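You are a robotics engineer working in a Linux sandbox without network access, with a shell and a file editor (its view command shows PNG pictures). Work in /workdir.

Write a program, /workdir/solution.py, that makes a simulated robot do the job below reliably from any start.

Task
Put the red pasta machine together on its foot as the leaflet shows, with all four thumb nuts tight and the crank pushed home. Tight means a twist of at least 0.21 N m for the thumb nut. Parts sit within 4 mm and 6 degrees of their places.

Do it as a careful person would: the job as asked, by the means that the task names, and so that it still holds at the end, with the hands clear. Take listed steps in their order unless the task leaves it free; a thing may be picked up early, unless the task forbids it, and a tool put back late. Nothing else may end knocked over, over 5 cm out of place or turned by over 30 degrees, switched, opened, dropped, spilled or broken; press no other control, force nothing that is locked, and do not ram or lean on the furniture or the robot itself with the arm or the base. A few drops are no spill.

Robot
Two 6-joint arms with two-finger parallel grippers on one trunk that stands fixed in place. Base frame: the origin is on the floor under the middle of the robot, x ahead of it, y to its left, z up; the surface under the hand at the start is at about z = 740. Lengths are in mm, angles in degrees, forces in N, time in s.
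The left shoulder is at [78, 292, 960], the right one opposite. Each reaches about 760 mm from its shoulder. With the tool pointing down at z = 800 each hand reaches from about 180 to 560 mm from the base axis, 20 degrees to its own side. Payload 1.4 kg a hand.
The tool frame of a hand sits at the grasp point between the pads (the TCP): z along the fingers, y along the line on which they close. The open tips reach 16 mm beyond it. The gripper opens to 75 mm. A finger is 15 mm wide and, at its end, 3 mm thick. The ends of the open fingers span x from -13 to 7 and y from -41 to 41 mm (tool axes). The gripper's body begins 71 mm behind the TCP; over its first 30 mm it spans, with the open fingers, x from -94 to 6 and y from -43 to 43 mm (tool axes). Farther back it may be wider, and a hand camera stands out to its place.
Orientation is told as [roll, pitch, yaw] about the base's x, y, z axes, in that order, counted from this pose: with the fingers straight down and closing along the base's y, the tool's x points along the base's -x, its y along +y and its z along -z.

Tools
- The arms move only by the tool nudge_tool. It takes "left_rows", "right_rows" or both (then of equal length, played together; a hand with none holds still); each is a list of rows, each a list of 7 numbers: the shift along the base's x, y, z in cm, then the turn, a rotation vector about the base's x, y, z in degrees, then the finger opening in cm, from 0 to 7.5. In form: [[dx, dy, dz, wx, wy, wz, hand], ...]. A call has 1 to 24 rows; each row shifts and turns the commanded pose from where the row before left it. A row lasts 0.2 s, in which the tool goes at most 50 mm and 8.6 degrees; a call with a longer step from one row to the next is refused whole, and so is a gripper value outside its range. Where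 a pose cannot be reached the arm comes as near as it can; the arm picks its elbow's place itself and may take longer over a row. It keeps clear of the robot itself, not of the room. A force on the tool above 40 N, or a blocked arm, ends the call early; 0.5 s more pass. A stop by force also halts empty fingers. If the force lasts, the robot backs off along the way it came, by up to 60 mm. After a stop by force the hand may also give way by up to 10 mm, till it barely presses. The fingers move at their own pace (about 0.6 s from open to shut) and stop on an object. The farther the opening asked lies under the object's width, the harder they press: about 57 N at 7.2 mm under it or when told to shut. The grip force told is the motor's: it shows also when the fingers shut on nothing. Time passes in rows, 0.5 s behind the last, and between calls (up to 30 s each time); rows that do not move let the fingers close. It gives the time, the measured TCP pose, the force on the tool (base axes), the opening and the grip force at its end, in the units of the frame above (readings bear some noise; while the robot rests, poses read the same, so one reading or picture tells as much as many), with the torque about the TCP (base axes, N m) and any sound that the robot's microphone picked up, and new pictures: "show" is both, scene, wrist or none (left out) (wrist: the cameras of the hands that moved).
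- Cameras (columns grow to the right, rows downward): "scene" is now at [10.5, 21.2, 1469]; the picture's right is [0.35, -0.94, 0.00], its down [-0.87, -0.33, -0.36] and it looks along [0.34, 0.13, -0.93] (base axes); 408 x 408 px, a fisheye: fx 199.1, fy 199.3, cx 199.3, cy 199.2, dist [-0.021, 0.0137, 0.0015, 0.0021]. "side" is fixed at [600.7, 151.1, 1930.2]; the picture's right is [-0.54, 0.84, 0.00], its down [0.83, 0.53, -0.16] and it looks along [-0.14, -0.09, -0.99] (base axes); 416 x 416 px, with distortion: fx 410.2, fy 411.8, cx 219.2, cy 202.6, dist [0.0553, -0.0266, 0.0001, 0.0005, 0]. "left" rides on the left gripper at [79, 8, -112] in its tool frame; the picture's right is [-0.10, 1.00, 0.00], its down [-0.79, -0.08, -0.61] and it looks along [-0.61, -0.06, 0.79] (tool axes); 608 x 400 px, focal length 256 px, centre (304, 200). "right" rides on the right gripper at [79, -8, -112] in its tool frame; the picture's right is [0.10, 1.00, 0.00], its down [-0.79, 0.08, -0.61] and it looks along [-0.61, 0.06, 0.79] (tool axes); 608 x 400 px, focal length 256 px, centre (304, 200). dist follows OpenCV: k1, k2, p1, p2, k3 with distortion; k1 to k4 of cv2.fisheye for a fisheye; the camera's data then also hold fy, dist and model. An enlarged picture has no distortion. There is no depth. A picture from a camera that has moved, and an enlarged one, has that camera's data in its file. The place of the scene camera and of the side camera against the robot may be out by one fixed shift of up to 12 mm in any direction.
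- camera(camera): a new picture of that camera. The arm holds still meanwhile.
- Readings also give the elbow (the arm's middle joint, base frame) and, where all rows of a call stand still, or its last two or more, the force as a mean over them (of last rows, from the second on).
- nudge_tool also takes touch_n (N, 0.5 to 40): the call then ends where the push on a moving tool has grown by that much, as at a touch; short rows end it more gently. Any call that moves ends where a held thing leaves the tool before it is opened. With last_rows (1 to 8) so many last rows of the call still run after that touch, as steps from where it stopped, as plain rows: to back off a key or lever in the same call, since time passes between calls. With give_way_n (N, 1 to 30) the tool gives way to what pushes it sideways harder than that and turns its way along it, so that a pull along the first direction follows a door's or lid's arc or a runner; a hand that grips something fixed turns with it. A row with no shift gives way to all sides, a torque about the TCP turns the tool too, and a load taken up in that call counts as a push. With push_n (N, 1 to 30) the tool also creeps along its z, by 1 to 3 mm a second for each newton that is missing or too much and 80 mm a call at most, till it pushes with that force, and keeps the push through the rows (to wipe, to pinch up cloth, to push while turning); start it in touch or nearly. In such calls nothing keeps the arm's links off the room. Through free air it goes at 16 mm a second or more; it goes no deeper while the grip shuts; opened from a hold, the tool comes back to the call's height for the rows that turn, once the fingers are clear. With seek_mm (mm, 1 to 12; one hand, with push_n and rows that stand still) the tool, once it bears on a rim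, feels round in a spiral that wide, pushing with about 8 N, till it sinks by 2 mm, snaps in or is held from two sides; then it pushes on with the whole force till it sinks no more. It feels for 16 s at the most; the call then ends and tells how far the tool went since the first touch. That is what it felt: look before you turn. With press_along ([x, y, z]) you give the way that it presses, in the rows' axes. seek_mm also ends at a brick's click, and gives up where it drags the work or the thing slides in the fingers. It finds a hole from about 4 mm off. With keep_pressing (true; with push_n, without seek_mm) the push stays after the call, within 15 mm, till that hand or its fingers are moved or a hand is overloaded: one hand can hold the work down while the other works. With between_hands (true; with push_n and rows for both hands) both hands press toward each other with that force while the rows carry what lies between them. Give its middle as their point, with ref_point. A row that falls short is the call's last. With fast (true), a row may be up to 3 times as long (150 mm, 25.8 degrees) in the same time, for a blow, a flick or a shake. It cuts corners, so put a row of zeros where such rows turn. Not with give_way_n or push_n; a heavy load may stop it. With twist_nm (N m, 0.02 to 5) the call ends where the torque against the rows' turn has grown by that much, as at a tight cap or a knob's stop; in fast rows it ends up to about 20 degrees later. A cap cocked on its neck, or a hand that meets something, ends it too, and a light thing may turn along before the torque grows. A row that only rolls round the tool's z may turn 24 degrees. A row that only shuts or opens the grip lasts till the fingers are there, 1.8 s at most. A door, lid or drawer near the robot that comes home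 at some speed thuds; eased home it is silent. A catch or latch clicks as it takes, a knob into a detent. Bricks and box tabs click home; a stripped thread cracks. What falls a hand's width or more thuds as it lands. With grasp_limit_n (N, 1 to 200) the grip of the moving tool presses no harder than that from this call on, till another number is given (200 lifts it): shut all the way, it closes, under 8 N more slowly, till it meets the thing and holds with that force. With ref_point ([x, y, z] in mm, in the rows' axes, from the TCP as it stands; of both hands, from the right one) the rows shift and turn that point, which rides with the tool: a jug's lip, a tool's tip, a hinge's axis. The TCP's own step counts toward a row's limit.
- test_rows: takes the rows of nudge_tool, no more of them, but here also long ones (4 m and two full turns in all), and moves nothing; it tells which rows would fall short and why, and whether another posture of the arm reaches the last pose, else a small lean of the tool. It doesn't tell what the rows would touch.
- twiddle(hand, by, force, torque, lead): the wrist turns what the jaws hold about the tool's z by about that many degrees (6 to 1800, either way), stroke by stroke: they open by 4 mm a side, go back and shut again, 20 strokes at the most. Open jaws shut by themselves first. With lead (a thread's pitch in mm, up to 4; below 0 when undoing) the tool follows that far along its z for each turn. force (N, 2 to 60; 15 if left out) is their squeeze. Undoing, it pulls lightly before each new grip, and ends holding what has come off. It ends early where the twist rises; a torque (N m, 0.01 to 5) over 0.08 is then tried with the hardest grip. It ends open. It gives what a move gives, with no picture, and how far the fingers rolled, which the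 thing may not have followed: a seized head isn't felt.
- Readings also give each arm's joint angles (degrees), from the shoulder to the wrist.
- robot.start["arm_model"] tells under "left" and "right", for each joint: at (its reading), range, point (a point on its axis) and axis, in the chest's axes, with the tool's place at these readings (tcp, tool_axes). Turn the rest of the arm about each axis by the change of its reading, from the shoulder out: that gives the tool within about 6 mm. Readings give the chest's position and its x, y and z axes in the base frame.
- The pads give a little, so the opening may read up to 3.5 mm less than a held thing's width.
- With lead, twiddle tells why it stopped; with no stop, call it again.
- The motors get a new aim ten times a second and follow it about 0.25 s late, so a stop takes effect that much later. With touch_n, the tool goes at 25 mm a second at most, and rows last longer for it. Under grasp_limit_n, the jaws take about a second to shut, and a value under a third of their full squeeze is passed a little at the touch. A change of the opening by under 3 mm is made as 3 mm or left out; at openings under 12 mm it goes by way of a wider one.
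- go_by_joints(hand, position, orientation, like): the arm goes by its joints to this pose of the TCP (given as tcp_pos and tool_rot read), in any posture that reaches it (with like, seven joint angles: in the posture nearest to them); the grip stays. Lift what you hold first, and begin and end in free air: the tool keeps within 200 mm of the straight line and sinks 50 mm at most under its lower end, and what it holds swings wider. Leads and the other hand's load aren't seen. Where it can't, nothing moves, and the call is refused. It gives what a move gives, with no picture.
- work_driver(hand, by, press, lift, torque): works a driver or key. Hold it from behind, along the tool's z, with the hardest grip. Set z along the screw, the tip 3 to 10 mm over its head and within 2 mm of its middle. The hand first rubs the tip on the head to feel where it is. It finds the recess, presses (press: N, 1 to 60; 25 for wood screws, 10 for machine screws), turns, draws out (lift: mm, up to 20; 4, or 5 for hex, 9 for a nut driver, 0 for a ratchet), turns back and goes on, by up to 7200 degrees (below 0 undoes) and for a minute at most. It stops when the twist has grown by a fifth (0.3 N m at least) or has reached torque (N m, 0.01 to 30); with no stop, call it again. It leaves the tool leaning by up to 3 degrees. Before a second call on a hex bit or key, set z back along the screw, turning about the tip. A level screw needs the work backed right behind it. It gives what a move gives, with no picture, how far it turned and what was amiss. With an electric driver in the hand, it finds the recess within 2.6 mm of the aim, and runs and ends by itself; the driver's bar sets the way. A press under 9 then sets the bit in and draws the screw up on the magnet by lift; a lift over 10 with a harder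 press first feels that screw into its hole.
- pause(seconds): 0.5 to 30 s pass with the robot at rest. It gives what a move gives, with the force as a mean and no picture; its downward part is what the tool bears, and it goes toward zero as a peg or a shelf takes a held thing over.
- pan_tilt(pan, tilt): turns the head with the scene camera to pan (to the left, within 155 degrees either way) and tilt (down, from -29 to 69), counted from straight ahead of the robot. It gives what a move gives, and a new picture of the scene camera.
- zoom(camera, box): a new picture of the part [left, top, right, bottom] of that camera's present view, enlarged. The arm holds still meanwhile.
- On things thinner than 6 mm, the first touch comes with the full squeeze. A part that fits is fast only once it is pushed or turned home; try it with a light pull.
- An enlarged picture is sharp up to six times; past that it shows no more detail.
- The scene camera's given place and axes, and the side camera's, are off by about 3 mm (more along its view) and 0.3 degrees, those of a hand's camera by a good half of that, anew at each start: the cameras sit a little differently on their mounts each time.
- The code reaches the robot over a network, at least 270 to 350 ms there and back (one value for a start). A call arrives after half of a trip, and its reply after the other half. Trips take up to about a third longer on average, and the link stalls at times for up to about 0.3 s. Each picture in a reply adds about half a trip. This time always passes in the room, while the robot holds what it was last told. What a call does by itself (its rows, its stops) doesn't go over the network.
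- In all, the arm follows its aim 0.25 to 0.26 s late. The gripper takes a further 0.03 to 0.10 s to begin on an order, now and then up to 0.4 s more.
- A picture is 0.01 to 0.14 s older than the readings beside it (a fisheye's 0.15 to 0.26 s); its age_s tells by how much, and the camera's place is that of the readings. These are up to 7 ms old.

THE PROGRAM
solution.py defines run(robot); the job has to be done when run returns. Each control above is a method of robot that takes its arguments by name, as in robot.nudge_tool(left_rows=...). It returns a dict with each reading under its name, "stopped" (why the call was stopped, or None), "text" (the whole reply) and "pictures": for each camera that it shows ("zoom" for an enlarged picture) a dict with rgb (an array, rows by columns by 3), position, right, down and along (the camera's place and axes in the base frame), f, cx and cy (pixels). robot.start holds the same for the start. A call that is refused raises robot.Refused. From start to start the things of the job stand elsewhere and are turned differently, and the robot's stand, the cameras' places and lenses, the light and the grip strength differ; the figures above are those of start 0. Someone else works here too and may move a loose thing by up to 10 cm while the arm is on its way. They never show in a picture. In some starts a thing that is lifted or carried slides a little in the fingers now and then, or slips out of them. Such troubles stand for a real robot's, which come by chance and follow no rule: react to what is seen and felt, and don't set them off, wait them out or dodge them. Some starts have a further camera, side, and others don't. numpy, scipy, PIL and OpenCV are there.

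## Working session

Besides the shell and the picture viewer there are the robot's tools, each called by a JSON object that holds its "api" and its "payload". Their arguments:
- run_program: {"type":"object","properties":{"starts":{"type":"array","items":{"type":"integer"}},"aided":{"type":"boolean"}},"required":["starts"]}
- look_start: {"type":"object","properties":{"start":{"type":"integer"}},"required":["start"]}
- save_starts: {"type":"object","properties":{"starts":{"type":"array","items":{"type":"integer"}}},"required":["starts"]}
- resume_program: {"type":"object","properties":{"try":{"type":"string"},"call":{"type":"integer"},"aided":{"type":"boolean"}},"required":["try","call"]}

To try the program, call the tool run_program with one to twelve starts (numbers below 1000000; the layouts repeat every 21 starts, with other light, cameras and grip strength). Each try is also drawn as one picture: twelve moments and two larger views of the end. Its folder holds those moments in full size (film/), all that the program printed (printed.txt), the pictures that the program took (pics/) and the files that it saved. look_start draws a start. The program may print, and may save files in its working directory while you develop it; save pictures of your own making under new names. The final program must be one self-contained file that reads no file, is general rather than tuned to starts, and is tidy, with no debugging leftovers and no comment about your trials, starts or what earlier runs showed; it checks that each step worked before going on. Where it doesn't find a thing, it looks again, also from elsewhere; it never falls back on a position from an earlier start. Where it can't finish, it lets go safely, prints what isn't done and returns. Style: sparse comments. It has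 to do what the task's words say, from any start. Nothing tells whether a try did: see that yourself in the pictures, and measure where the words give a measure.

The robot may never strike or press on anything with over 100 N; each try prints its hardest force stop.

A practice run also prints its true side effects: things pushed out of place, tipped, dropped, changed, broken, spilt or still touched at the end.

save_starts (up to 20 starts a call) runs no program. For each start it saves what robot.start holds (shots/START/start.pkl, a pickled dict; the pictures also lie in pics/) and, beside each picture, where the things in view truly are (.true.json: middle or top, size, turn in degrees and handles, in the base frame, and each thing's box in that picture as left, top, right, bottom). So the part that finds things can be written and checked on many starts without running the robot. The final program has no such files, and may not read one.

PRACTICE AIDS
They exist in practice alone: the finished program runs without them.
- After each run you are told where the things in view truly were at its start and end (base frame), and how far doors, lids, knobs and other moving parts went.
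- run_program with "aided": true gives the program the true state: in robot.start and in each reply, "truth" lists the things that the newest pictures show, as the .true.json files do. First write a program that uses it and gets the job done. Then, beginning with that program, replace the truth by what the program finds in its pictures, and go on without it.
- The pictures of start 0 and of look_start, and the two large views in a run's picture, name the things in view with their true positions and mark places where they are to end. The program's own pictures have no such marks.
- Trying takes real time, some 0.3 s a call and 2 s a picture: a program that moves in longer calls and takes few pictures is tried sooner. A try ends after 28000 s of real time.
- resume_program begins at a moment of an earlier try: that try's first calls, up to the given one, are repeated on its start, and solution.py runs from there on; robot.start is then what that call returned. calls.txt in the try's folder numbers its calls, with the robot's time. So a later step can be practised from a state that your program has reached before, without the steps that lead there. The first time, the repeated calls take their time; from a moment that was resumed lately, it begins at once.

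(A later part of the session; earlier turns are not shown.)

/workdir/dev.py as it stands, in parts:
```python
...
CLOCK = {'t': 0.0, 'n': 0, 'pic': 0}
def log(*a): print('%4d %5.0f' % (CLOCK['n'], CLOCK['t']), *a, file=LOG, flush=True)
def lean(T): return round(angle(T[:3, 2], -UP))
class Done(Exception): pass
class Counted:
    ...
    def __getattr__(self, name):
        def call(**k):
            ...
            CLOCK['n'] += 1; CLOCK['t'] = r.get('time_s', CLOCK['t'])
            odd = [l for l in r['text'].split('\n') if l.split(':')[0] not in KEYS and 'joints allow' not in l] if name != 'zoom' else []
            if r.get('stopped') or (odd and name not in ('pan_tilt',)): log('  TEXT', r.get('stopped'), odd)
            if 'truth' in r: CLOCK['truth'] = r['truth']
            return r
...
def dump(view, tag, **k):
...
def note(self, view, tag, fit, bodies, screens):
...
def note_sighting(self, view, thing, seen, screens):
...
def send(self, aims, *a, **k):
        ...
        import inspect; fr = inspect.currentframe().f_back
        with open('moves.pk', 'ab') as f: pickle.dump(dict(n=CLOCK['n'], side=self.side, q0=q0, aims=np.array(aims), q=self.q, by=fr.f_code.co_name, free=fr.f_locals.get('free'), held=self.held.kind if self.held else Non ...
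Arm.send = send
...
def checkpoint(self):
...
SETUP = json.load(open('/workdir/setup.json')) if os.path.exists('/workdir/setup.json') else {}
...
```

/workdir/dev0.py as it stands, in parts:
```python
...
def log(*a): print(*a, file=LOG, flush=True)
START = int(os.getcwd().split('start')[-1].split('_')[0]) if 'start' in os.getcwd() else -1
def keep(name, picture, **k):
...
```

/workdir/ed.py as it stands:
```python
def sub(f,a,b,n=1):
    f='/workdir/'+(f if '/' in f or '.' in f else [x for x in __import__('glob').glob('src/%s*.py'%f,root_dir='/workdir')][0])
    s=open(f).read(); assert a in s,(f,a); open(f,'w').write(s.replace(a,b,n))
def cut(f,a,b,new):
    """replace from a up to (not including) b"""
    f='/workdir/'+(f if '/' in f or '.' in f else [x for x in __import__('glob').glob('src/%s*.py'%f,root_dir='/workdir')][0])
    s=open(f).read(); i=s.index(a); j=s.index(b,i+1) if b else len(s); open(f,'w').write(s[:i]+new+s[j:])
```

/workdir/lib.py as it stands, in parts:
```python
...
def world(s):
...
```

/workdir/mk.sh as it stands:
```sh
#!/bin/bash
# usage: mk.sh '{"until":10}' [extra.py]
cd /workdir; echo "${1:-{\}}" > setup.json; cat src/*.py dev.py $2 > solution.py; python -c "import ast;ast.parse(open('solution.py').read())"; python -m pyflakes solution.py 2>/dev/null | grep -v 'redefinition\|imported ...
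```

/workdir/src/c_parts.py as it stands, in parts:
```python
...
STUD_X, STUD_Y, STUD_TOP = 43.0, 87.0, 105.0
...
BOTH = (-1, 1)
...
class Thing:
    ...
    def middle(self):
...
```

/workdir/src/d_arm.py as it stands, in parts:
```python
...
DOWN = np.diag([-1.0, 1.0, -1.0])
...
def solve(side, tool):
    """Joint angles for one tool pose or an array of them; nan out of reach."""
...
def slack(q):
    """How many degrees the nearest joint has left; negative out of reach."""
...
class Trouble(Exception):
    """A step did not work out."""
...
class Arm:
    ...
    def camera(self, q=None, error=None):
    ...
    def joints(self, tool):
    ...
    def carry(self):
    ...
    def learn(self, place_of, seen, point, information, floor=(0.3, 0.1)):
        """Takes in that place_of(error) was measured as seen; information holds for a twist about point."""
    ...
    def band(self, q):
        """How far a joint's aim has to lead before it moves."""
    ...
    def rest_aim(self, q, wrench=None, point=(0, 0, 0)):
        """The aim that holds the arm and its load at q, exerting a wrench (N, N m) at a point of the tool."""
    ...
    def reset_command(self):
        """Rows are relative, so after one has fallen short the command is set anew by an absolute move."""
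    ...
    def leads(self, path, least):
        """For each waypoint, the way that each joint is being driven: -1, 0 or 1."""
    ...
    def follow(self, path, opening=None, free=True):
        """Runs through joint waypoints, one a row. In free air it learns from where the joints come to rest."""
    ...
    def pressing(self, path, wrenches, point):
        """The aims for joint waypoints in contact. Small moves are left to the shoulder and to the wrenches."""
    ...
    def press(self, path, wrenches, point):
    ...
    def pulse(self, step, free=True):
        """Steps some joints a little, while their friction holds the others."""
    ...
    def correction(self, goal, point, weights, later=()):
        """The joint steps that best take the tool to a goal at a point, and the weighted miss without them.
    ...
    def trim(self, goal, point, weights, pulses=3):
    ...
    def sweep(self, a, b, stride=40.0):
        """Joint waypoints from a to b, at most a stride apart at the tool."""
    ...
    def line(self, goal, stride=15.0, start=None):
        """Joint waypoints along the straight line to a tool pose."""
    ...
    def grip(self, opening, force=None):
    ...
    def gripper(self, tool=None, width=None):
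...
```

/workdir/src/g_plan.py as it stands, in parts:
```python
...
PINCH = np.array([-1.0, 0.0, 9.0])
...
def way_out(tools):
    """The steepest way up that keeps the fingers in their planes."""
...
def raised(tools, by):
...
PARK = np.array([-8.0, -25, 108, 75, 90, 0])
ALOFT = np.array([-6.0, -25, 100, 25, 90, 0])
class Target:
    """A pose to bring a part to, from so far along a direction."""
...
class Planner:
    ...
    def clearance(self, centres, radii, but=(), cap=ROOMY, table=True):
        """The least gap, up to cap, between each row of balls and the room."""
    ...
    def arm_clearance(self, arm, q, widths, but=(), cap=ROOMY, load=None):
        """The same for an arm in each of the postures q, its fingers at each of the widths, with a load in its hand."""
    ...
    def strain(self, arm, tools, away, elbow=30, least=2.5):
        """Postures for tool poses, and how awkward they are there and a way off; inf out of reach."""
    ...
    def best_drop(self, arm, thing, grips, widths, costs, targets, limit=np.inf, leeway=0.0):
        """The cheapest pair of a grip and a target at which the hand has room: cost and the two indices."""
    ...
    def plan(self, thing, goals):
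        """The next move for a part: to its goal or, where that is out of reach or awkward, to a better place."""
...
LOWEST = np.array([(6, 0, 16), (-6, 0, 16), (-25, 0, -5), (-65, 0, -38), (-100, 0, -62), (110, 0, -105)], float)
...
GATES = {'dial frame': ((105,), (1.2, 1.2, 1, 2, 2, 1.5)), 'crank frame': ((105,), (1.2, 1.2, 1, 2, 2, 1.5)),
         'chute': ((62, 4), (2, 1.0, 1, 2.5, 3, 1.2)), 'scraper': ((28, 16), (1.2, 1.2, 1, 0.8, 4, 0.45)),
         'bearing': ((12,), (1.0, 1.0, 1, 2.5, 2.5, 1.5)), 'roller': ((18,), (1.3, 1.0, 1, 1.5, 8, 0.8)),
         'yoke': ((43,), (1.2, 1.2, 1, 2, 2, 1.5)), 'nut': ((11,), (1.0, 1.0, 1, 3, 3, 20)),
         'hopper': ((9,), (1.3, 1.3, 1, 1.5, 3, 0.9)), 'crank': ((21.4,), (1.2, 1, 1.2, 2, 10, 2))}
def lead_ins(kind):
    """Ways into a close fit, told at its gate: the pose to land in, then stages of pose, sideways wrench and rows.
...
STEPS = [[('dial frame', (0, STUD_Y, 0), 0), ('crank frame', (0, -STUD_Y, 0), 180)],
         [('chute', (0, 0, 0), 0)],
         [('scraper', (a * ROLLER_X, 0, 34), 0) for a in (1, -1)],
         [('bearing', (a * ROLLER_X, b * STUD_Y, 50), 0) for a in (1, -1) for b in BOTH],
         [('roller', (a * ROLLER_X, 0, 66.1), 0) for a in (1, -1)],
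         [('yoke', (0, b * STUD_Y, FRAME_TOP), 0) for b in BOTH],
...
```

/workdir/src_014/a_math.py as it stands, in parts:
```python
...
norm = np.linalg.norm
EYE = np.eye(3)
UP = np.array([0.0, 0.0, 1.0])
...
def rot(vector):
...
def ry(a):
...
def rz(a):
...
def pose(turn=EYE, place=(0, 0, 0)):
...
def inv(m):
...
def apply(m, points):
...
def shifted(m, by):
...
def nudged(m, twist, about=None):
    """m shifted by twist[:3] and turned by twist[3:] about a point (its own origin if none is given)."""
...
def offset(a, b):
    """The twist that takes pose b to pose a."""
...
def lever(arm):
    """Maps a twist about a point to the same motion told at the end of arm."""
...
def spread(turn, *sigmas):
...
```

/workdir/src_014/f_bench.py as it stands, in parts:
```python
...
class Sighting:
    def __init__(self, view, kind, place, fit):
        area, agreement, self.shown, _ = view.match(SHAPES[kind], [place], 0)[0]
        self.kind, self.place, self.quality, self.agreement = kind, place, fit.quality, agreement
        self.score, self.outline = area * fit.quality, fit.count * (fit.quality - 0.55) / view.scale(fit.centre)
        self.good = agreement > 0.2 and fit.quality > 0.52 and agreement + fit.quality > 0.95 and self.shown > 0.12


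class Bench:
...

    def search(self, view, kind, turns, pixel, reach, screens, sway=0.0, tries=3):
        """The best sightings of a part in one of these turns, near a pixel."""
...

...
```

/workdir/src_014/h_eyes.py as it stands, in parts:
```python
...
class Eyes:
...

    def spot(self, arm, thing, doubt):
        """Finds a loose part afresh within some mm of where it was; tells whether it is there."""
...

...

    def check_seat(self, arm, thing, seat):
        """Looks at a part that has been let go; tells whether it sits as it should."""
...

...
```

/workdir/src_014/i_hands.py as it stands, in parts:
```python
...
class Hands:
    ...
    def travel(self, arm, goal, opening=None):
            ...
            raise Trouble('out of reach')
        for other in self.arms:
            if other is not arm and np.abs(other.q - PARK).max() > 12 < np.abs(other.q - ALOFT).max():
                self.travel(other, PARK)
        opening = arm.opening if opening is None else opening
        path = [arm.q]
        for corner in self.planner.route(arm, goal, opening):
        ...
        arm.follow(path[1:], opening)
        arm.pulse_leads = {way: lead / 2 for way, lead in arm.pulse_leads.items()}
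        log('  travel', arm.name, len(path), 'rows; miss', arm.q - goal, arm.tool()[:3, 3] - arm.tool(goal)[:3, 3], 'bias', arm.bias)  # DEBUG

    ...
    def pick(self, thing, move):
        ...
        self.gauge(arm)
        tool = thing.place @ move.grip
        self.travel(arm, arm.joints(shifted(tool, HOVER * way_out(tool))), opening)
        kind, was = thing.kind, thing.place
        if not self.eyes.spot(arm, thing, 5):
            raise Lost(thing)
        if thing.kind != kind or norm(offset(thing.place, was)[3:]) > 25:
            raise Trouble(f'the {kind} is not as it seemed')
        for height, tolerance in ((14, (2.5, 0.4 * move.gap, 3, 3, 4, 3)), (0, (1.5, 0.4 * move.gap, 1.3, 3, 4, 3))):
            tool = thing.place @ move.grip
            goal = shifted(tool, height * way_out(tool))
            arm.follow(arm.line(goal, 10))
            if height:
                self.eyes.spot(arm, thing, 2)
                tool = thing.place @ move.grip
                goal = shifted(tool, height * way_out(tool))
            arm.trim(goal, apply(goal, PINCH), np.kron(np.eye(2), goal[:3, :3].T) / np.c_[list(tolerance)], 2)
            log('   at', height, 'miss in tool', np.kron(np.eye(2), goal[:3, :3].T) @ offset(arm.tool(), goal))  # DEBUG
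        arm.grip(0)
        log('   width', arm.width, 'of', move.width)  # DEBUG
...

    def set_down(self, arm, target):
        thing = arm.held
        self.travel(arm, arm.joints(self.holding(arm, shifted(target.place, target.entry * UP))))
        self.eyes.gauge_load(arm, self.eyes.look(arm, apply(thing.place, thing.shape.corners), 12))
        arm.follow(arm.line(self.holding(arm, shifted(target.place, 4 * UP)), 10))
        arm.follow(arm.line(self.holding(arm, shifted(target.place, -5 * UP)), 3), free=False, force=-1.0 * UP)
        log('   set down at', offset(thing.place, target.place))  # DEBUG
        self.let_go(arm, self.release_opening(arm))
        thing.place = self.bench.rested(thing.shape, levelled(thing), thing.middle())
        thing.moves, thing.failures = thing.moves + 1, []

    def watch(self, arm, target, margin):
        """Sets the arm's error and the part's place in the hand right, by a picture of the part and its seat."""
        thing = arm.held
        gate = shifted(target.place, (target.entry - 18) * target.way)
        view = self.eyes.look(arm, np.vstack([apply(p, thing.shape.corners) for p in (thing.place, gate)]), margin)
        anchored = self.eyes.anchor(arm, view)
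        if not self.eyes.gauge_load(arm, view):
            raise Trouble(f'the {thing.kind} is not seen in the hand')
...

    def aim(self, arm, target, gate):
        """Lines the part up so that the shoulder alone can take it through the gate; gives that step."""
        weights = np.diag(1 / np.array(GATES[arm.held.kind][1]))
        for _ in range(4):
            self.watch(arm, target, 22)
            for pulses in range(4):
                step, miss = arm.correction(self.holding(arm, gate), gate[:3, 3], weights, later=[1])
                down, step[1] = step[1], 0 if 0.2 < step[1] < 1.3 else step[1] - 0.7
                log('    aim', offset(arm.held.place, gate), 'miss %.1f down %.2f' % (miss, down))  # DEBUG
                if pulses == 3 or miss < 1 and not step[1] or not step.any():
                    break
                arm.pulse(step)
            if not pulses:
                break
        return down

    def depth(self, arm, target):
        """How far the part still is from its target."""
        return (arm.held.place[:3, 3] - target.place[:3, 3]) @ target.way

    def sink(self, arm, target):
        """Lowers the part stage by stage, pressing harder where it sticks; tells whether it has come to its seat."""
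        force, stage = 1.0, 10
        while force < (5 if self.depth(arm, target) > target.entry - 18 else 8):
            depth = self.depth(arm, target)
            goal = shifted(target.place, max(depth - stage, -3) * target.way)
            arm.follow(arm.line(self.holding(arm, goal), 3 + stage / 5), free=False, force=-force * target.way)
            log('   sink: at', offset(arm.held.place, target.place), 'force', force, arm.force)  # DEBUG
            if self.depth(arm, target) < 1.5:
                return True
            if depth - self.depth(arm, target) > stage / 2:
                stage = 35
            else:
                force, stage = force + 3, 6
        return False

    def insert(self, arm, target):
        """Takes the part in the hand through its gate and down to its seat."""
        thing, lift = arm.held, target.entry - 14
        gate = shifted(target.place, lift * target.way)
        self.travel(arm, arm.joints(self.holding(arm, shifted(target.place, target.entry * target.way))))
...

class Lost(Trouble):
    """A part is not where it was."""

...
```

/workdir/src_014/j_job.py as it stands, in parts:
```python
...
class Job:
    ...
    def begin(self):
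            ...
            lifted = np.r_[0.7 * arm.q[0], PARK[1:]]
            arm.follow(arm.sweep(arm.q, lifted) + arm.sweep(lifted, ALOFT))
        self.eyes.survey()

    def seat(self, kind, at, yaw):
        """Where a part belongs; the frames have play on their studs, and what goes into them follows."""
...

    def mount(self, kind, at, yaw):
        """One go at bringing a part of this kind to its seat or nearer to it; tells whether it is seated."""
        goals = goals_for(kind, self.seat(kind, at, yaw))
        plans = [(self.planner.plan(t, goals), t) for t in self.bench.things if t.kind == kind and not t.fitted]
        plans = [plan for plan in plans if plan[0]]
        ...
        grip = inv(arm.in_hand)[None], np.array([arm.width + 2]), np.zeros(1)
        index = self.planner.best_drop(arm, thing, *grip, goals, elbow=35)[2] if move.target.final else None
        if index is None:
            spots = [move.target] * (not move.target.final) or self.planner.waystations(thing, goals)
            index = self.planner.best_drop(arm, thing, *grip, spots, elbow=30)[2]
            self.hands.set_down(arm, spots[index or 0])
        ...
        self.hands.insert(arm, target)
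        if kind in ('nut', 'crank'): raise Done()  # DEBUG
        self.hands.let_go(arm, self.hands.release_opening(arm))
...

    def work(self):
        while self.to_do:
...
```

```bash
cd /workdir && cat > e.py <<'E'
from ed import *
sub('f',"        self.kind, self.place, self.quality, self.agreement = kind, place, fit.quality, agreement\n","        self.kind, self.place, self.fit, self.quality, self.agreement = kind, place, fit, fit.quality, agreement\n")
cut('h','    def spot(','    def check_seat(','''    def level(self, arm, view, thing, fit):
        """A part that lies flat on the table tells how high and how upright the camera is."""
        flat = self.bench.rested(thing.shape, levelled(thing), thing.middle())
        off = offset(flat, thing.place)
        if norm(off[3:]) < 4 and abs(off[2]) < 14 and not self.bench.near_rack(thing.shape, thing.place):
            planar = fit.information[:, [0, 1, 5]]
            information = fit.information - planar @ np.linalg.solve(planar[[0, 1, 5]] + 1e-4 * EYE, planar.T)
            seen = flat @ inv(thing.place) @ view.place
            arm.learn(lambda error: arm.camera(error=error), seen, thing.middle(), information, (1.2, 0.8))
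            thing.place, view.place = arm.camera() @ inv(view.place) @ thing.place, arm.camera()

    def spot(self, arm, thing, doubt):
        """Finds a loose part afresh within some mm of where it was; tells whether it is there."""
        view = self.look(arm, apply(thing.place, thing.shape.corners), 12 + 2 * doubt)
        screens = self.bench.bodies([thing]) + arm.gripper()
        self.bench.prepare(view, screens)
        starts = [thing.place, view.locate(thing.shape, thing.place, 4 * doubt, (-doubt, 0, doubt), (-doubt, 0, doubt))]
        seen = max((self.bench.settle(view, thing.kind, start, screens, doubt) for start in starts), key=lambda s: s.score)
        self.note_sighting(view, thing, [seen], screens)  # DEBUG
        if seen.good:
            thing.place = seen.place
            if doubt > 3:
                self.level(arm, view, thing, seen.fit)
                if thing.kind in FRAMES:
                    self.bench.tell_frames_apart(view, [thing], arm.gripper())
        return seen.good

    def gauge_load(self, arm, view, slip=1.0):
        """Measures how the part sits in the hand; tells whether it was seen there."""
        thing, tool = arm.held, view.place @ inv(arm.camera()) @ arm.tool()
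        screens, pinch = arm.gripper(tool) + self.bench.bodies([thing]), apply(tool, PINCH)
        first = int(np.clip(3 * slip * view.scale(pinch), 6, 18))

        def fitted(slide, turn):
            place = nudged(tool @ arm.in_hand, np.r_[tool[:3, :3] @ slide, turn * tool[:3, 1]], pinch)
            reach = lever(apply(place, thing.shape.middle) - pinch)
            doubt = reach @ spread(tool, 2.5 * slip, 1.2, 2.5 * slip, 1.5, 4 * slip, 1.5) @ reach.T
            fit = view.fit([(thing.shape, place)], doubt, screens, reaches=(first, first * 2 // 3, 5, 4))
            return fit, fit.motion @ place

        fit, place = fitted((0, 0, 0), 0)
        if fit.quality < 0.66:
            others = [fitted((0, 0, 0), s * a) for a in (5, 10, 16, 24, 33, 45, 60) for s in BOTH]
            others += [fitted((x, 0, z), 0) for x in (-8, -4, 0, 4, 8) for z in (-4, 0, 4, 8)]
            other = max(others, key=lambda o: o[0].quality * (o[0].count > 0.6 * fit.count))
            fit, place = other if other[0].quality > max(0.5, fit.quality + 0.1) else (fit, place)
        self.note(view, 'load', Fit(place @ inv(tool @ arm.in_hand), apply(tool @ arm.in_hand, thing.shape.middle), 0, fit.quality, fit.count), [(thing.shape, tool @ arm.in_hand)], screens)  # DEBUG
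        if fit.quality < 0.4:
            return False
        arm.in_hand = inv(arm.tool()) @ place
        arm.carry()
        return True

''')
cut('i','        for other in self.arms:\n            if other is not arm and','        opening = arm.opening if','''        for other in self.arms:
            if other is not arm and not other.parked:
                arm.parked = True
                self.travel(other, PARK)
''')
sub('i',"        arm.pulse_leads = {way: lead / 2","        arm.parked = goal is PARK or goal is ALOFT\n        arm.pulse_leads = {way: lead / 2")
sub('j',"arm.follow(arm.sweep(arm.q, lifted) + arm.sweep(lifted, ALOFT))\n","arm.follow(arm.sweep(arm.q, lifted) + arm.sweep(lifted, ALOFT))\n            arm.parked = True\n")
cut('i','        for height, tolerance in ((14,','        arm.grip(0)','''        tool = thing.place @ move.grip
        arm.follow(arm.line(shifted(tool, 14 * way_out(tool)), 10))
        self.eyes.spot(arm, thing, 2)
        tool = thing.place @ move.grip
        grazing = (apply(tool, LOWEST)[:, 2] - self.bench.floor(apply(tool, LOWEST))).min() < 3
        for height, tolerance in ((14, (4, 0.4 * move.gap, 5, 3, 4, 3)), (2 * grazing, (1.8, 0.4 * move.gap, 1.5, 3, 4, 3))):
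            goal = shifted(tool, height * way_out(tool))
            if height < 14:
                arm.follow(arm.line(goal, 8), free=not grazing)
            arm.trim(goal, apply(goal, PINCH), np.kron(np.eye(2), goal[:3, :3].T) / np.c_[list(tolerance)], 2)
            log('   at', height, 'miss in tool', np.kron(np.eye(2), goal[:3, :3].T) @ offset(arm.tool(), goal))  # DEBUG
        if grazing:
            arm.press(arm.line(shifted(tool, -1.5 * UP))[-1:] * 2, [np.zeros(6)] * 2, PINCH)
            log('   grazed at', offset(arm.tool(), tool))  # DEBUG
''')
cut('i','    def set_down(','    def watch(','''    def set_down(self, arm, target):
        thing = arm.held
        self.travel(arm, arm.joints(self.holding(arm, shifted(target.place, target.entry * UP))))
        self.eyes.gauge_load(arm, self.eyes.look(arm, apply(thing.place, thing.shape.corners), 12))
        self.stir(arm, target, -5, 0.5, np.zeros(7))
        for _ in range(3):
            depth = self.depth(arm, target)
            if depth > -2.5:
                break
            self.stir(arm, target, depth - 7, 0.5, np.zeros(3))
        log('   set down at', offset(thing.place, target.place))  # DEBUG
        if self.depth(arm, target) > 15:
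            raise Trouble(f'the {thing.kind} does not reach the table')
        self.let_go(arm, self.release_opening(arm))
        thing.place = self.bench.rested(thing.shape, levelled(thing), thing.middle())
        thing.moves, thing.failures = thing.moves + 1, []

''')
cut('i','    def aim(','class Lost','''    def aim(self, arm, target, gate):
        """Lines the part up so that the shoulder alone can take it to the gate."""
        weights = np.diag(1 / np.array(GATES[arm.held.kind][1]))
        for look in range(3):
            self.watch(arm, target, 22)
            for pulses in range(3):
                step, miss = arm.correction(self.holding(arm, gate), gate[:3, 3], weights, later=[1])
                step[1] = 0 if 0.2 < step[1] < 1.3 else step[1] - 0.6
                log('    aim', offset(arm.held.place, gate), 'miss %.1f' % miss)  # DEBUG
                if miss < 1 + 0.2 * look and not step[1] or not step.any():
                    break
                arm.pulse(step)
            if pulses < 2:
                break

    def depth(self, arm, target):
        """How far the part still is from its target."""
        return (arm.held.place[:3, 3] - target.place[:3, 3]) @ target.way

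    def stir(self, arm, target, depth, push, sways):
        """Presses the part toward a depth, while a sideways force of the given sizes goes round."""
        places = [shifted(target.place, d * target.way) for d in np.linspace(self.depth(arm, target), depth, len(sways) + 1)[1:]]
        if sways[-1] > 1.5:
            places = places[-1:] * len(places)
        first = np.cross(target.way, target.place[:3, 0])
        wrenches = [np.r_[sway * rot(45 * i * target.way) @ unit(first) - push * target.way, 0, 0, 0] for i, sway in enumerate(sways)]
        self.force_through(arm, places, wrenches)

    def force_through(self, arm, places, wrenches):
        path = arm.joints(self.holding(arm, np.array(places)))
        if slack(path).min() < -1:
            raise Trouble('out of reach')
        arm.press(path, wrenches, arm.in_hand[:3, 3])

    def sink(self, arm, target):
        """Lowers the part to its target, feeling round wherever it sticks; tells whether it has got there."""
        narrows = np.array(GATES[arm.held.kind][0]) - norm(target.place[:3, 3] - target.seat[:3, 3])
        stuck = 0
        while stuck < 3:
            depth = self.depth(arm, target)
            if depth < 1.2 or stuck and depth < min(4, narrows[narrows > 0].min() - 2):
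                return True
            if stuck:
                stop = depth - 3.5
                self.stir(arm, target, stop, 1.5, np.linspace(1.2 * stuck, 1.2 * stuck + 1.2, 22))
            else:
                stop = max(*(narrows[narrows < depth + 2] - 4), depth - 28, -2.5) if narrows.min() < depth + 2 else max(depth - 28, -2.5)
                self.stir(arm, target, stop, 1.5, np.full(int((depth - stop) / 5) + 4, 0.6))
            log('   sink', stuck, 'at', offset(arm.held.place, target.place), 'stop %.1f' % stop, arm.force)  # DEBUG
            stuck = 0 if self.depth(arm, target) < stop + 1.8 else stuck + 1
        return False

    def approaches(self, arm, target):
        """The lead-ins that the arm has reach and room for, best first."""
        gate, rated = shifted(target.place, (target.entry - 14) * target.way), []
        for first, stages in lead_ins(arm.held.kind):
            tools = self.holding(arm, gate @ np.array([first] + [stage[0] for stage in stages]))
            q, cost = self.planner.strain(arm, tools, 10 * UP, 25, 1)
            if np.isfinite(cost).all():
                room = self.planner.arm_clearance(arm, q, [arm.width], [arm.held], 4).min()
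                outward = gate[:3, :3] @ stages[0][1][:3] @ unit((gate[:3, 3] - self.bench.foot.place[:3, 3]) * X)
                rated.append((cost.max() - 2 * room + outward * (arm.held.kind == 'bearing'), first, stages))
        return [(first, stages) for _, first, stages in sorted(rated, key=lambda r: r[0])[:2]] or [(np.eye(4), [])]

    def lead_in(self, arm, gate, first, stages):
        down = np.r_[-1.5 * UP, 0, 0, 0]
        places, wrenches = [gate @ shifted(first, -z * UP) for z in (-1, 1, 2.5, 2.5)], [down] * 4
        for place, wrench, rows in stages:
            start, before, step = places[-1], wrenches[-1], offset(gate @ place, places[-1])
            wrench = down + np.kron(np.eye(2), gate[:3, :3]) @ wrench
            for share in np.linspace(0, 1, rows + 1)[1:]:
                places.append(nudged(start, share * step))
                wrenches.append(before + share * (wrench - before))
        self.force_through(arm, places, wrenches)
        log('   led in to', offset(arm.held.place, gate))  # DEBUG

    def insert(self, arm, target):
        """Takes the part in the hand through its gate and down to its seat."""
        gate, ways = shifted(target.place, (target.entry - 14) * target.way), self.approaches(arm, target)
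        self.travel(arm, arm.joints(self.holding(arm, shifted(gate @ ways[0][0], 14 * target.way))))
        self.watch(arm, target, 200)
        for attempt in range(5):
            first, stages = ways[attempt // 2 % len(ways)]
            arm.follow(arm.line(self.holding(arm, shifted(gate @ first, 5 * target.way)), 6), free=not attempt)
            self.aim(arm, target, gate @ first)
            if stages:
                self.lead_in(arm, gate, first, stages)
            if self.sink(arm, target):
                return
            self.watch(arm, target, 22)
            log('   stuck at', offset(arm.held.place, target.place))  # DEBUG
            if self.depth(arm, target) < 2.5:
                return
        raise Trouble(f'the {arm.held.kind} does not go in')


''')
cut('j','    def seat(','    def mount(','''    def seat(self, at, yaw):
        return self.bench.foot.place @ pose(rz(yaw), at)

''')
sub('j',"self.seat(kind, at, yaw))\n","self.seat(at, yaw))\n")
sub('j',"*grip, goals, elbow=35)","*grip, goals, leeway=2)")
sub('j',"*grip, spots, elbow=30)","*grip, spots, leeway=2)")
cut('j',"        if kind in ('nut', 'crank'): raise","    def search(","""        if kind in ('nut', 'crank'): return self.experiment(arm, thing, target)  # DEBUG
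        self.hands.let_go(arm, self.hands.release_opening(arm))
        if not self.eyes.check_seat(arm, thing, target.seat):
            raise Trouble(f'the {kind} does not sit right')
        return True

""")
cut('j',"    def work(",None,'''    def recover(self, trouble):
        """Brings the hands back to being empty and in free air."""
        for arm in self.arms:
            thing = arm.held
            if thing and (isinstance(trouble, Slipped) or arm.width < 1):
                self.bench.things.remove(thing)
                self.hands.let_go(arm, max(arm.opening, 30))
            elif thing:
                self.hands.put_back(arm)
        if isinstance(trouble, Lost):
            self.bench.things.remove(trouble.thing)

    def work(self):
        trouble = None
        for _ in range(120):
            if not self.to_do:
                break
            try:
                if trouble:
                    self.recover(trouble)
                trouble = None
                self.checkpoint()  # DEBUG
                if self.bench.missing():
                    self.search()
                if self.mount(*self.to_do[0]):
                    self.to_do.pop(0)
            except Trouble as error:
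                trouble = error
                log('TROUBLE', error)  # DEBUG
                self.troubles = getattr(self, 'troubles', 0) + 1  # DEBUG
                if self.troubles > SETUP.get('troubles', 4): raise  # DEBUG
''')
sub('i',"    def watch(",'''    def put_back(self, arm):
        """Draws the part in the hand out of wherever it is, and sets it down on a free spot."""
        thing = arm.held
        if self.planner.clearance(apply(thing.place, thing.shape.at)[None], 0, [thing], table=False)[0] < 4:
            top = self.bench.foot.place[2, 3] + STUD_TOP + 15 - apply(thing.place, thing.shape.corners)[:, 2].min()
            arm.follow(arm.line(shifted(arm.tool(), np.clip(top, 10, 125) * UP), 8), free=False)
        spots = self.planner.spots(thing, [nearest_rest(thing), RESTS[thing.kind][0]])
        index = self.planner.best_drop(arm, thing, inv(arm.in_hand)[None], np.array([arm.width + 2]), np.zeros(1), spots, leeway=1)[2]
        if index is None:
            raise Trouble(f'there is no place to set the {thing.kind} down')
        self.set_down(arm, spots[index])

    def watch(''')
sub('dev.py',"stopped=self.stopped","torque=getattr(self, 'torque', None)")
E
python e.py
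cat > x1.py <<'E'


START = int(os.getcwd().split('start')[-1].split('_')[0])
def slots(*kinds): return [s for step in STEPS for s in step if s[0] in kinds]
def stroke_plan(job, arm, thing, place):
    best = None
    for lean_ in range(-54, 55, 9):
        phis = np.arange(0, 720, 6.0)
        turns = [rz(-p) @ ry(lean_) @ DOWN for p in phis]
        tools = np.array([pose(t, apply(place, (0, 0, 12)) - t @ PINCH) for t in turns])
        q, cost = job.planner.strain(arm, tools, -10 * UP, 34, 4)
        ok = np.isfinite(cost)
        if ok.any(): ok[ok] = job.planner.arm_clearance(arm, q[ok], [28, 40], [thing], 6) > 0.5
        run = []
        for i in range(len(phis)):
            run = run + [i] if ok[i] and (not run or np.abs(q[i] - q[i - 1]).max() < 25) else [i] * bool(ok[i])
            if len(run) > 1 and (best is None or len(run) - abs(lean_) / 20 > best[0]): best = (len(run) - abs(lean_) / 20, lean_, tools[run])
        log('   lean', lean_, ok.sum() * 3)
    return best[1], best[2]
def nut_look(job, arm, thing, place):
    view = job.eyes.look(arm, apply(place, thing.shape.corners), 22)
    held, arm.held = arm.held, None
    job.eyes.anchor(arm, view); arm.held = held
    screens = job.bench.bodies([thing]) + arm.gripper()
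    fit = max((view.fit([(thing.shape, place @ pose(rz(a), (0, 0, z)))], spread(EYE, 1, 1, 2, 2, 2, 8), screens, reaches=(12, 7, 4, 4)) for a in (0,) for z in (0,)), key=lambda f: f.quality)
    job.eyes.note(view, 'nut', fit, [(thing.shape, place)], screens)
    return fit.motion @ place
def nut_experiment(job, arm, thing, target):
    seat = target.seat; centre = seat[:3, 3]
    log('NUT landed', offset(thing.place, seat))
    def turning(tool, by, step=8):
        out = []
        for a in np.arange(step, by + 0.1, step):
            q = arm.joints(nudged(tool, np.r_[0, 0, 0, -a * UP], centre))
            if not (slack(q) > 3 and q[2] > 32): break
            out.append(q)
        return out
    tool = job.hands.holding(arm, pose(thing.place[:3, :3], np.r_[centre[:2], thing.place[2, 3] - 2]))
    path = turning(tool, 160)
    log('first stroke rows', len(path))
    if path: arm.press(path, [np.r_[-1.5 * UP, 0, 0, 0]] * len(path), arm.in_hand[:3, 3])
    log('after', offset(thing.place, seat), arm.force, arm.torque)
    z = thing.place[2, 3] - seat[2, 3]
    arm.held = None; arm.grip(44)
    place = nut_look(job, arm, thing, shifted(seat, z * UP)); z = place[2, 3] - seat[2, 3]; log('NUT', offset(place, seat))
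    lean_, tools = stroke_plan(job, arm, thing, shifted(seat, z * UP)); z0 = z
    log('plan lean', lean_, 'range', 6 * (len(tools) - 1))
    arm.follow(arm.line(shifted(arm.tool(), 25 * UP), 10)); job.hands.travel(arm, arm.joints(shifted(tools[0], 22 * UP)), 44)
    nut_look(job, arm, thing, shifted(seat, z * UP))
    arm.follow(arm.line(tools[0], 8)); total = 0
    for k in range(40):
        now = raised(tools, (z - z0) * UP)[::2]
        arm.grip(0, 12); q0 = arm.tool()
        path = list(arm.joints(now)[1:]); aims = arm.pressing(path, [np.r_[-0.5 * UP, 0, 0, 0]] * len(path), PINCH)
        arm.send(aims + aims[-1:], fast=True)
        got = -offset(arm.tool(), q0)[5]; total += got % 360 if got < -20 else got
        log('stroke', k, 'width', arm.width, 'turned %.1f total %.0f' % (got, total), 'lag', offset(arm.tool(), now[-1]), arm.force, arm.torque)
        arm.grip(44)
        if k % 2 == 0 or k < 4:
            place = nut_look(job, arm, thing, shifted(seat, z * UP)); log('NUT', offset(place, seat)); z = 0.5 * z + 0.5 * (place[2, 3] - seat[2, 3])
        path = list(arm.joints(now)[::-1][1:]); ways = arm.leads(path, arm.LEAST_STEP); aims = [arm.rest_aim(q) + w * arm.band(q) for q, w in zip(path, ways)]
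        arm.send(aims + aims[-1:], fast=True); log('   back', offset(arm.tool(), now[0]))
        if total > 2000: break
    raise Done()
def crank_views(job):
    thing = [t for t in job.bench.things if t.kind == 'crank'][0]; arm = job.arms[1]
    seat = job.seat((0, -110, 30), 0)
    for at, turn in (((-40, -45, 40), rz(60) @ ry(-35) @ DOWN), ((-10, -30, 25), rz(70) @ ry(-25) @ DOWN)):
        q = arm.joints(pose(turn, seat[:3, 3] + at)); log('view', q)
        if slack(q) > 0:
            job.hands.travel(arm, q, 75); job.eyes.anchor(arm, job.eyes.look(arm)); job.eyes.anchor(arm, job.eyes.look(arm, apply(seat, [(0, 0, 0)]), 20))
def crank_experiment(job, arm, thing, target):
    log('CRANK at', offset(thing.place, target.seat))
    for push in (4, 8, 12, 18, 25):
        job.hands.stir(arm, target, job.hands.depth(arm, target) - 3, push, np.full(6, 0.6)); log('push', push, offset(thing.place, target.seat), arm.force)
        job.hands.watch(arm, target, 22); log('   seen', offset(thing.place, target.seat))
        if job.hands.depth(arm, target) < 0.7: break
    job.hands.let_go(arm, 40)
    job.eyes.check_seat(arm, thing, target.seat); job.eyes.look(arm)
    raise Done()
Job.experiment = lambda job, arm, thing, target: (nut_experiment if thing.kind == 'nut' else crank_experiment)(job, arm, thing, target)
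_goals_for = goals_for
def goals_for(kind, seat):
    if kind != 'crank': return _goals_for(kind, seat)
    return [Target(seat @ pose(ry(a)), abs(a) / 10, 35.4, -seat[:3, 1], seat @ pose(ry(a))) for a in range(-100, 1, 10)]
_sink = Hands.sink
def sink(self, arm, target):
    if arm.held.kind == 'nut':
        self.stir(arm, target, 7, 1.5, np.full(5, 0.6)); log('   nut at', offset(arm.held.place, target.place))
        self.stir(arm, target, 7, 1.5, np.linspace(1, 1.8, 16)); log('   nut at', offset(arm.held.place, target.place))
        return True
    return _sink(self, arm, target)
Hands.sink = sink
def plan1(job):
    for arm in job.arms[:1]:
        arm.reset_command(); log('reset', arm.q - ALOFT)
    L = START % 21
    if L == 1: job.to_do = slots(*FRAMES, 'bearing', 'roller')
    if L == 4: job.to_do = slots(*FRAMES, 'chute', 'scraper')
    if L == 20: job.to_do = slots('dial frame') + slots('yoke')[1:] + [('nut', (-43, 87, 94), 0)]
    if L == 6: job.to_do = slots('crank frame') + slots('crank')
    job.work()
E
./mk.sh '{"call_fn":"plan1"}' x1.py; export OMP_NUM_THREADS=1 OPENBLAS_NUM_THREADS=1; cat > t.py <<'E'
from lib import *
exec(open('x1.py').read().replace("int(os.getcwd().split('start')[-1].split('_')[0])","0"))
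for s in (4,6,20,1):
    b,P=world(s)
    for kind,at,yaw in [x for st in STEPS for x in st]:
        if kind in FRAMES:
            t=[t for t in b.things if t.kind==kind][0];t.place=b.foot.place@pose(rz(yaw),at);t.fitted=True
        if kind in('crank','chute'):
            t=[t for t in b.things if t.kind==kind][0];m=P.plan(t,goals_for(kind,b.foot.place@pose(rz(yaw),at)))
            print(s,kind,t.middle(),m and (m.arm.name,m.cost,m.target.final,m.target.cost,lean(t.place@m.grip),lean(m.target.place@m.grip),apply(m.grip,PINCH)))
E
python t.py
```

```text
4 chute [345.87  82.81 757.84] ('left', np.float64(9.290531003839858), False, np.float64(7.728415890501125), 0, 0, array([0., 0., 8.]))
4 crank [ 359.17 -426.67  749.84] ('right', np.float64(12.958636770645057), False, np.float64(9.240305914529335), 0, 0, array([  0. ,  -7.5, -20. ]))
6 chute [351.08   5.36 757.91] ('left', np.float64(9.309995581408163), False, np.float64(7.74782546874516), 1, 0, array([0., 0., 8.]))
6 crank [ 434.7  -508.2   749.84] ('right', np.float64(12.868831365496211), False, np.float64(9.155725671140734), 0, 0, array([  0. ,  -7.5, -20. ]))
20 chute [373.33  23.6  757.92] ('left', np.float64(7.020242932603145), True, 2.0, 27, 27, array([0. , 0. , 9.5]))
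20 crank [ 449.96 -401.75  749.86] ('right', np.float64(15.112500691100301), False, np.float64(11.396863087713127), 0, 0, array([  0. ,  -7.5, -20. ]))
1 chute [360.01  67.45 757.81] ('left', np.float64(8.584372732306536), True, 2.0, 36, 36, array([ 0.,  0., 11.]))
1 crank [ 435.31 -449.91  749.84] ('right', np.float64(13.258897605516514), False, np.float64(9.542920566273349), 0, 0, array([  0. ,  -7.5, -20. ]))
```

```bash
cd /workdir && cat >> dev.py <<'E'
def true_of(name, near):
    ts = [t for t in CLOCK.get('truth') or [] if name in t['name']] if isinstance(CLOCK.get('truth'), list) else []
    t = min(ts, key=lambda t: norm(np.array(t['centre']) - near), default=None)
    return t and {k: t[k] for k in ('centre', 'yaw', 'tilt') if k in t}
E
python - <<'E'
from ed import *
sub('dev.py',"            if 'truth' in r: CLOCK['truth'] = r['truth']","            if r.get('truth'):\n                CLOCK['truth'] = r['truth']['things'] if isinstance(r['truth'], dict) else r['truth']\n                with open('truth.pk', 'ab') as f: pickle.dump((CLOCK['n'], CLOCK['truth']), f)")
sub('dev.py',"and 'joints allow' not in l]","and 'joints allow' not in l and 'mean force' not in l and 'truth' not in l]")
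sub('x1.py',"    return fit.motion @ place","    log('    true', true_of('nut', place[:3, 3]))\n    return fit.motion @ place")
E
./mk.sh '{"call_fn":"plan1"}' x1.py
```

```text
(no output)
```

{"api": "run_program", "payload": {"starts": [1,4,20,6], "aided": true}}

```text
start 1: the program ran to its end; ended at 635 s after 306 calls; force stops 0; side effects: none; picture: runs/015_start1/film.png
truly, at the start (base frame, mm): dial side frame middle [535.0, 146.0, 771.0], turned 53.0 degrees; crank side frame middle [673.0, -126.0, 771.0], turned 91.0 degrees; dough chute middle [353.0, 65.0, 758.0], turned -5.0 degrees; scraper middle [420.0, -238.0, 755.0], turned -97.0 degrees; steel roller middle [300.0, -356.0, 758.0], turned 89.0 degrees; yoke middle [529.0, 265.0, 760.0], turned 98.0 degrees; scraper middle [490.0, -287.0, 753.0], turned -62.0 degrees; steel roller middle [373.0, -232.0, 760.0], turned -97.0 degrees; yoke middle [552.0, 345.0, 760.0], turned -66.0 degrees; brass bearing middle [375.0, 414.0, 755.0], turned -71.0 degrees; brass bearing middle [530.0, 468.0, 755.0], turned -51.0 degrees; brass bearing middle [315.0, 162.0, 755.0], turned -176.0 degrees; brass bearing middle [470.0, 420.0, 755.0], turned -119.0 degrees; hopper middle [373.0, 273.0, 758.0], turned -87.0 degrees; crank middle [431.0, -453.0, 750.0], turned -95.0 degrees; thumb nut middle [542.0, -163.0, 748.0], turned 79.0 degrees
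truly, at the end (base frame, mm): dial side frame middle [516.0, 93.0, 819.0], turned -90.0 degrees; crank side frame middle [515.0, -93.0, 819.0], turned -90.0 degrees; dough chute middle [353.0, 65.0, 758.0], turned -5.0 degrees; scraper middle [420.0, -238.0, 755.0], turned -97.0 degrees; steel roller middle [530.0, 0.0, 856.0], turned -91.0 degrees; yoke middle [529.0, 265.0, 760.0], turned 98.0 degrees; scraper middle [490.0, -287.0, 753.0], turned -62.0 degrees; steel roller middle [503.0, 2.0, 856.0], turned 90.0 degrees; yoke middle [552.0, 345.0, 760.0], turned -66.0 degrees; brass bearing middle [530.0, 88.0, 855.0], turned -90.0 degrees; brass bearing middle [502.0, -86.0, 855.0], turned -90.0 degrees; brass bearing middle [528.0, -87.0, 855.0], turned 90.0 degrees; brass bearing middle [503.0, 88.0, 855.0], turned -90.0 degrees; hopper middle [373.0, 273.0, 758.0], turned -87.0 degrees; crank middle [431.0, -453.0, 750.0], turned -95.0 degrees; thumb nut middle [542.0, -163.0, 748.0], turned 79.0 degrees
left 0 calls 306 sim 634 real 963

start 4: the program ran to its end; ended at 315 s after 153 calls; force stops 0; side effects: none; picture: runs/015_start4/film.png
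truly, at the start (base frame, mm): dial side frame middle [459.0, 165.0, 771.0], turned -177.0 degrees; crank side frame middle [563.0, -275.0, 771.0], turned -98.0 degrees; dough chute middle [349.0, 84.0, 758.0], turned 70.0 degrees; scraper middle [588.0, -173.0, 747.0], turned -29.0 degrees; steel roller middle [281.0, -128.0, 752.0], turned 92.0 degrees; yoke middle [465.0, 520.0, 760.0], turned 101.0 degrees; scraper middle [566.0, -415.0, 747.0], turned 6.0 degrees; steel roller middle [388.0, -250.0, 760.0], turned -90.0 degrees; yoke middle [561.0, 145.0, 760.0], turned 73.0 degrees; brass bearing middle [608.0, 325.0, 755.0], turned -67.0 degrees; brass bearing middle [479.0, 434.0, 755.0], turned -173.0 degrees; brass bearing middle [498.0, 265.0, 755.0], turned -33.0 degrees; brass bearing middle [531.0, 404.0, 755.0], turned 25.0 degrees; hopper middle [367.0, 366.0, 758.0], turned -83.0 degrees; crank middle [366.0, -426.0, 750.0], turned -77.0 degrees; thumb nut middle [571.0, -352.0, 748.0], turned 6.0 degrees
truly, at the end (base frame, mm): dial side frame middle [514.0, 94.0, 819.0], turned -90.0 degrees; crank side frame middle [516.0, -93.0, 819.0], turned -90.0 degrees; dough chute middle [514.0, 0.0, 806.0], turned -90.0 degrees; scraper middle [588.0, -173.0, 747.0], turned -29.0 degrees; steel roller middle [281.0, -128.0, 752.0], turned 92.0 degrees; yoke middle [465.0, 520.0, 760.0], turned 101.0 degrees; scraper middle [566.0, -415.0, 747.0], turned 6.0 degrees; steel roller middle [388.0, -250.0, 760.0], turned -90.0 degrees; yoke middle [561.0, 145.0, 760.0], turned 73.0 degrees; brass bearing middle [608.0, 325.0, 755.0], turned -67.0 degrees; brass bearing middle [479.0, 434.0, 755.0], turned -173.0 degrees; brass bearing middle [498.0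, 265.0, 755.0], turned -33.0 degrees; brass bearing middle [531.0, 404.0, 755.0], turned 25.0 degrees; hopper middle [367.0, 366.0, 758.0], turned -83.0 degrees; crank middle [366.0, -426.0, 750.0], turned -77.0 degrees; thumb nut middle [571.0, -352.0, 748.0], turned 6.0 degrees
<run_path>.Lost: the scraper is gone
left 2 calls 153 sim 314 real 431

start 20: the program ran to its end; ended at 399 s after 217 calls; force stops 0; side effects: none; picture: runs/015_start20/film.png
truly, at the start (base frame, mm): dial side frame middle [562.0, 214.0, 771.0], turned -82.0 degrees; crank side frame middle [625.0, 14.0, 771.0], turned 7.0 degrees; dough chute middle [363.0, 23.0, 758.0], turned -101.0 degrees; scraper middle [435.0, -200.0, 755.0], turned -90.0 degrees; steel roller middle [335.0, -200.0, 760.0], turned -90.0 degrees; yoke middle [511.0, 520.0, 760.0], turned -19.0 degrees; scraper middle [645.0, -82.0, 747.0], turned -168.0 degrees; steel roller middle [388.0, -200.0, 760.0], turned -90.0 degrees; yoke middle [323.0, 241.0, 760.0], turned -171.0 degrees; brass bearing middle [476.0, 401.0, 755.0], turned -71.0 degrees; brass bearing middle [602.0, 370.0, 755.0], turned 43.0 degrees; brass bearing middle [585.0, 442.0, 755.0], turned 105.0 degrees; brass bearing middle [350.0, 371.0, 755.0], turned -89.0 degrees; hopper middle [520.0, 308.0, 758.0], turned -178.0 degrees; crank middle [440.0, -401.0, 750.0], turned -91.0 degrees; thumb nut middle [531.0, -439.0, 748.0], turned -143.0 degrees
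truly, at the end (base frame, mm): dial side frame middle [515.0, 143.0, 819.0], turned -90.0 degrees; crank side frame middle [625.0, 14.0, 771.0], turned 7.0 degrees; dough chute middle [363.0, 23.0, 758.0], turned -101.0 degrees; scraper middle [435.0, -200.0, 755.0], turned -90.0 degrees; steel roller middle [335.0, -200.0, 760.0], turned -90.0 degrees; yoke middle [515.0, 137.0, 870.0], turned -89.0 degrees; scraper middle [645.0, -82.0, 747.0], turned -168.0 degrees; steel roller middle [388.0, -200.0, 760.0], turned -90.0 degrees; yoke middle [323.0, 241.0, 760.0], turned -171.0 degrees; brass bearing middle [476.0, 401.0, 755.0], turned -71.0 degrees; brass bearing middle [602.0, 370.0, 755.0], turned 43.0 degrees; brass bearing middle [585.0, 442.0, 755.0], turned 105.0 degrees; brass bearing middle [350.0, 371.0, 755.0], turned -89.0 degrees; hopper middle [520.0, 308.0, 758.0], turned -178.0 degrees; crank middle [440.0, -401.0, 750.0], turned -91.0 degrees; thumb nut middle [662.0, -267.0, 748.0], turned -57.0 degrees
left 1 calls 217 sim 399 real 459

start 6: the program ran to its end; ended at 189 s after 95 calls; force stops 0; side effects: none; picture: runs/015_start6/film.png
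truly, at the start (base frame, mm): dial side frame middle [524.0, 119.0, 771.0], turned 172.0 degrees; crank side frame middle [687.0, -300.0, 771.0], turned -95.0 degrees; dough chute middle [356.0, -1.0, 758.0], turned 83.0 degrees; scraper middle [700.0, -177.0, 747.0], turned -93.0 degrees; steel roller middle [328.0, -281.0, 760.0], turned -88.0 degrees; yoke middle [532.0, 239.0, 760.0], turned -108.0 degrees; scraper middle [519.0, -247.0, 747.0], turned 90.0 degrees; steel roller middle [381.0, -279.0, 760.0], turned -88.0 degrees; yoke middle [496.0, 483.0, 760.0], turned 90.0 degrees; brass bearing middle [352.0, 155.0, 755.0], turned -83.0 degrees; brass bearing middle [472.0, 382.0, 755.0], turned -154.0 degrees; brass bearing middle [335.0, 306.0, 755.0], turned 140.0 degrees; brass bearing middle [546.0, 306.0, 755.0], turned 12.0 degrees; hopper middle [415.0, 200.0, 758.0], turned -87.0 degrees; crank middle [442.0, -514.0, 750.0], turned -104.0 degrees; thumb nut middle [629.0, -212.0, 748.0], turned -3.0 degrees
truly, at the end (base frame, mm): dial side frame middle [524.0, 119.0, 771.0], turned 172.0 degrees; crank side frame middle [516.0, -142.0, 819.0], turned -90.0 degrees; dough chute middle [356.0, -1.0, 758.0], turned 83.0 degrees; scraper middle [700.0, -177.0, 747.0], turned -93.0 degrees; steel roller middle [328.0, -281.0, 760.0], turned -88.0 degrees; yoke middle [532.0, 239.0, 760.0], turned -108.0 degrees; scraper middle [496.0, -249.0, 742.0], turned 90.0 degrees; steel roller middle [381.0, -279.0, 760.0], turned -88.0 degrees; yoke middle [496.0, 483.0, 760.0], turned 90.0 degrees; brass bearing middle [352.0, 155.0, 755.0], turned -83.0 degrees; brass bearing middle [472.0, 382.0, 755.0], turned -154.0 degrees; brass bearing middle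 [335.0, 306.0, 755.0], turned 140.0 degrees; brass bearing middle [546.0, 306.0, 755.0], turned 12.0 degrees; hopper middle [415.0, 200.0, 758.0], turned -87.0 degrees; crank middle [512.0, -185.0, 787.0], turned -91.0 degrees; thumb nut middle [629.0, -212.0, 748.0], turned -3.0 degrees
left 1 calls 95 sim 188 real 278
```

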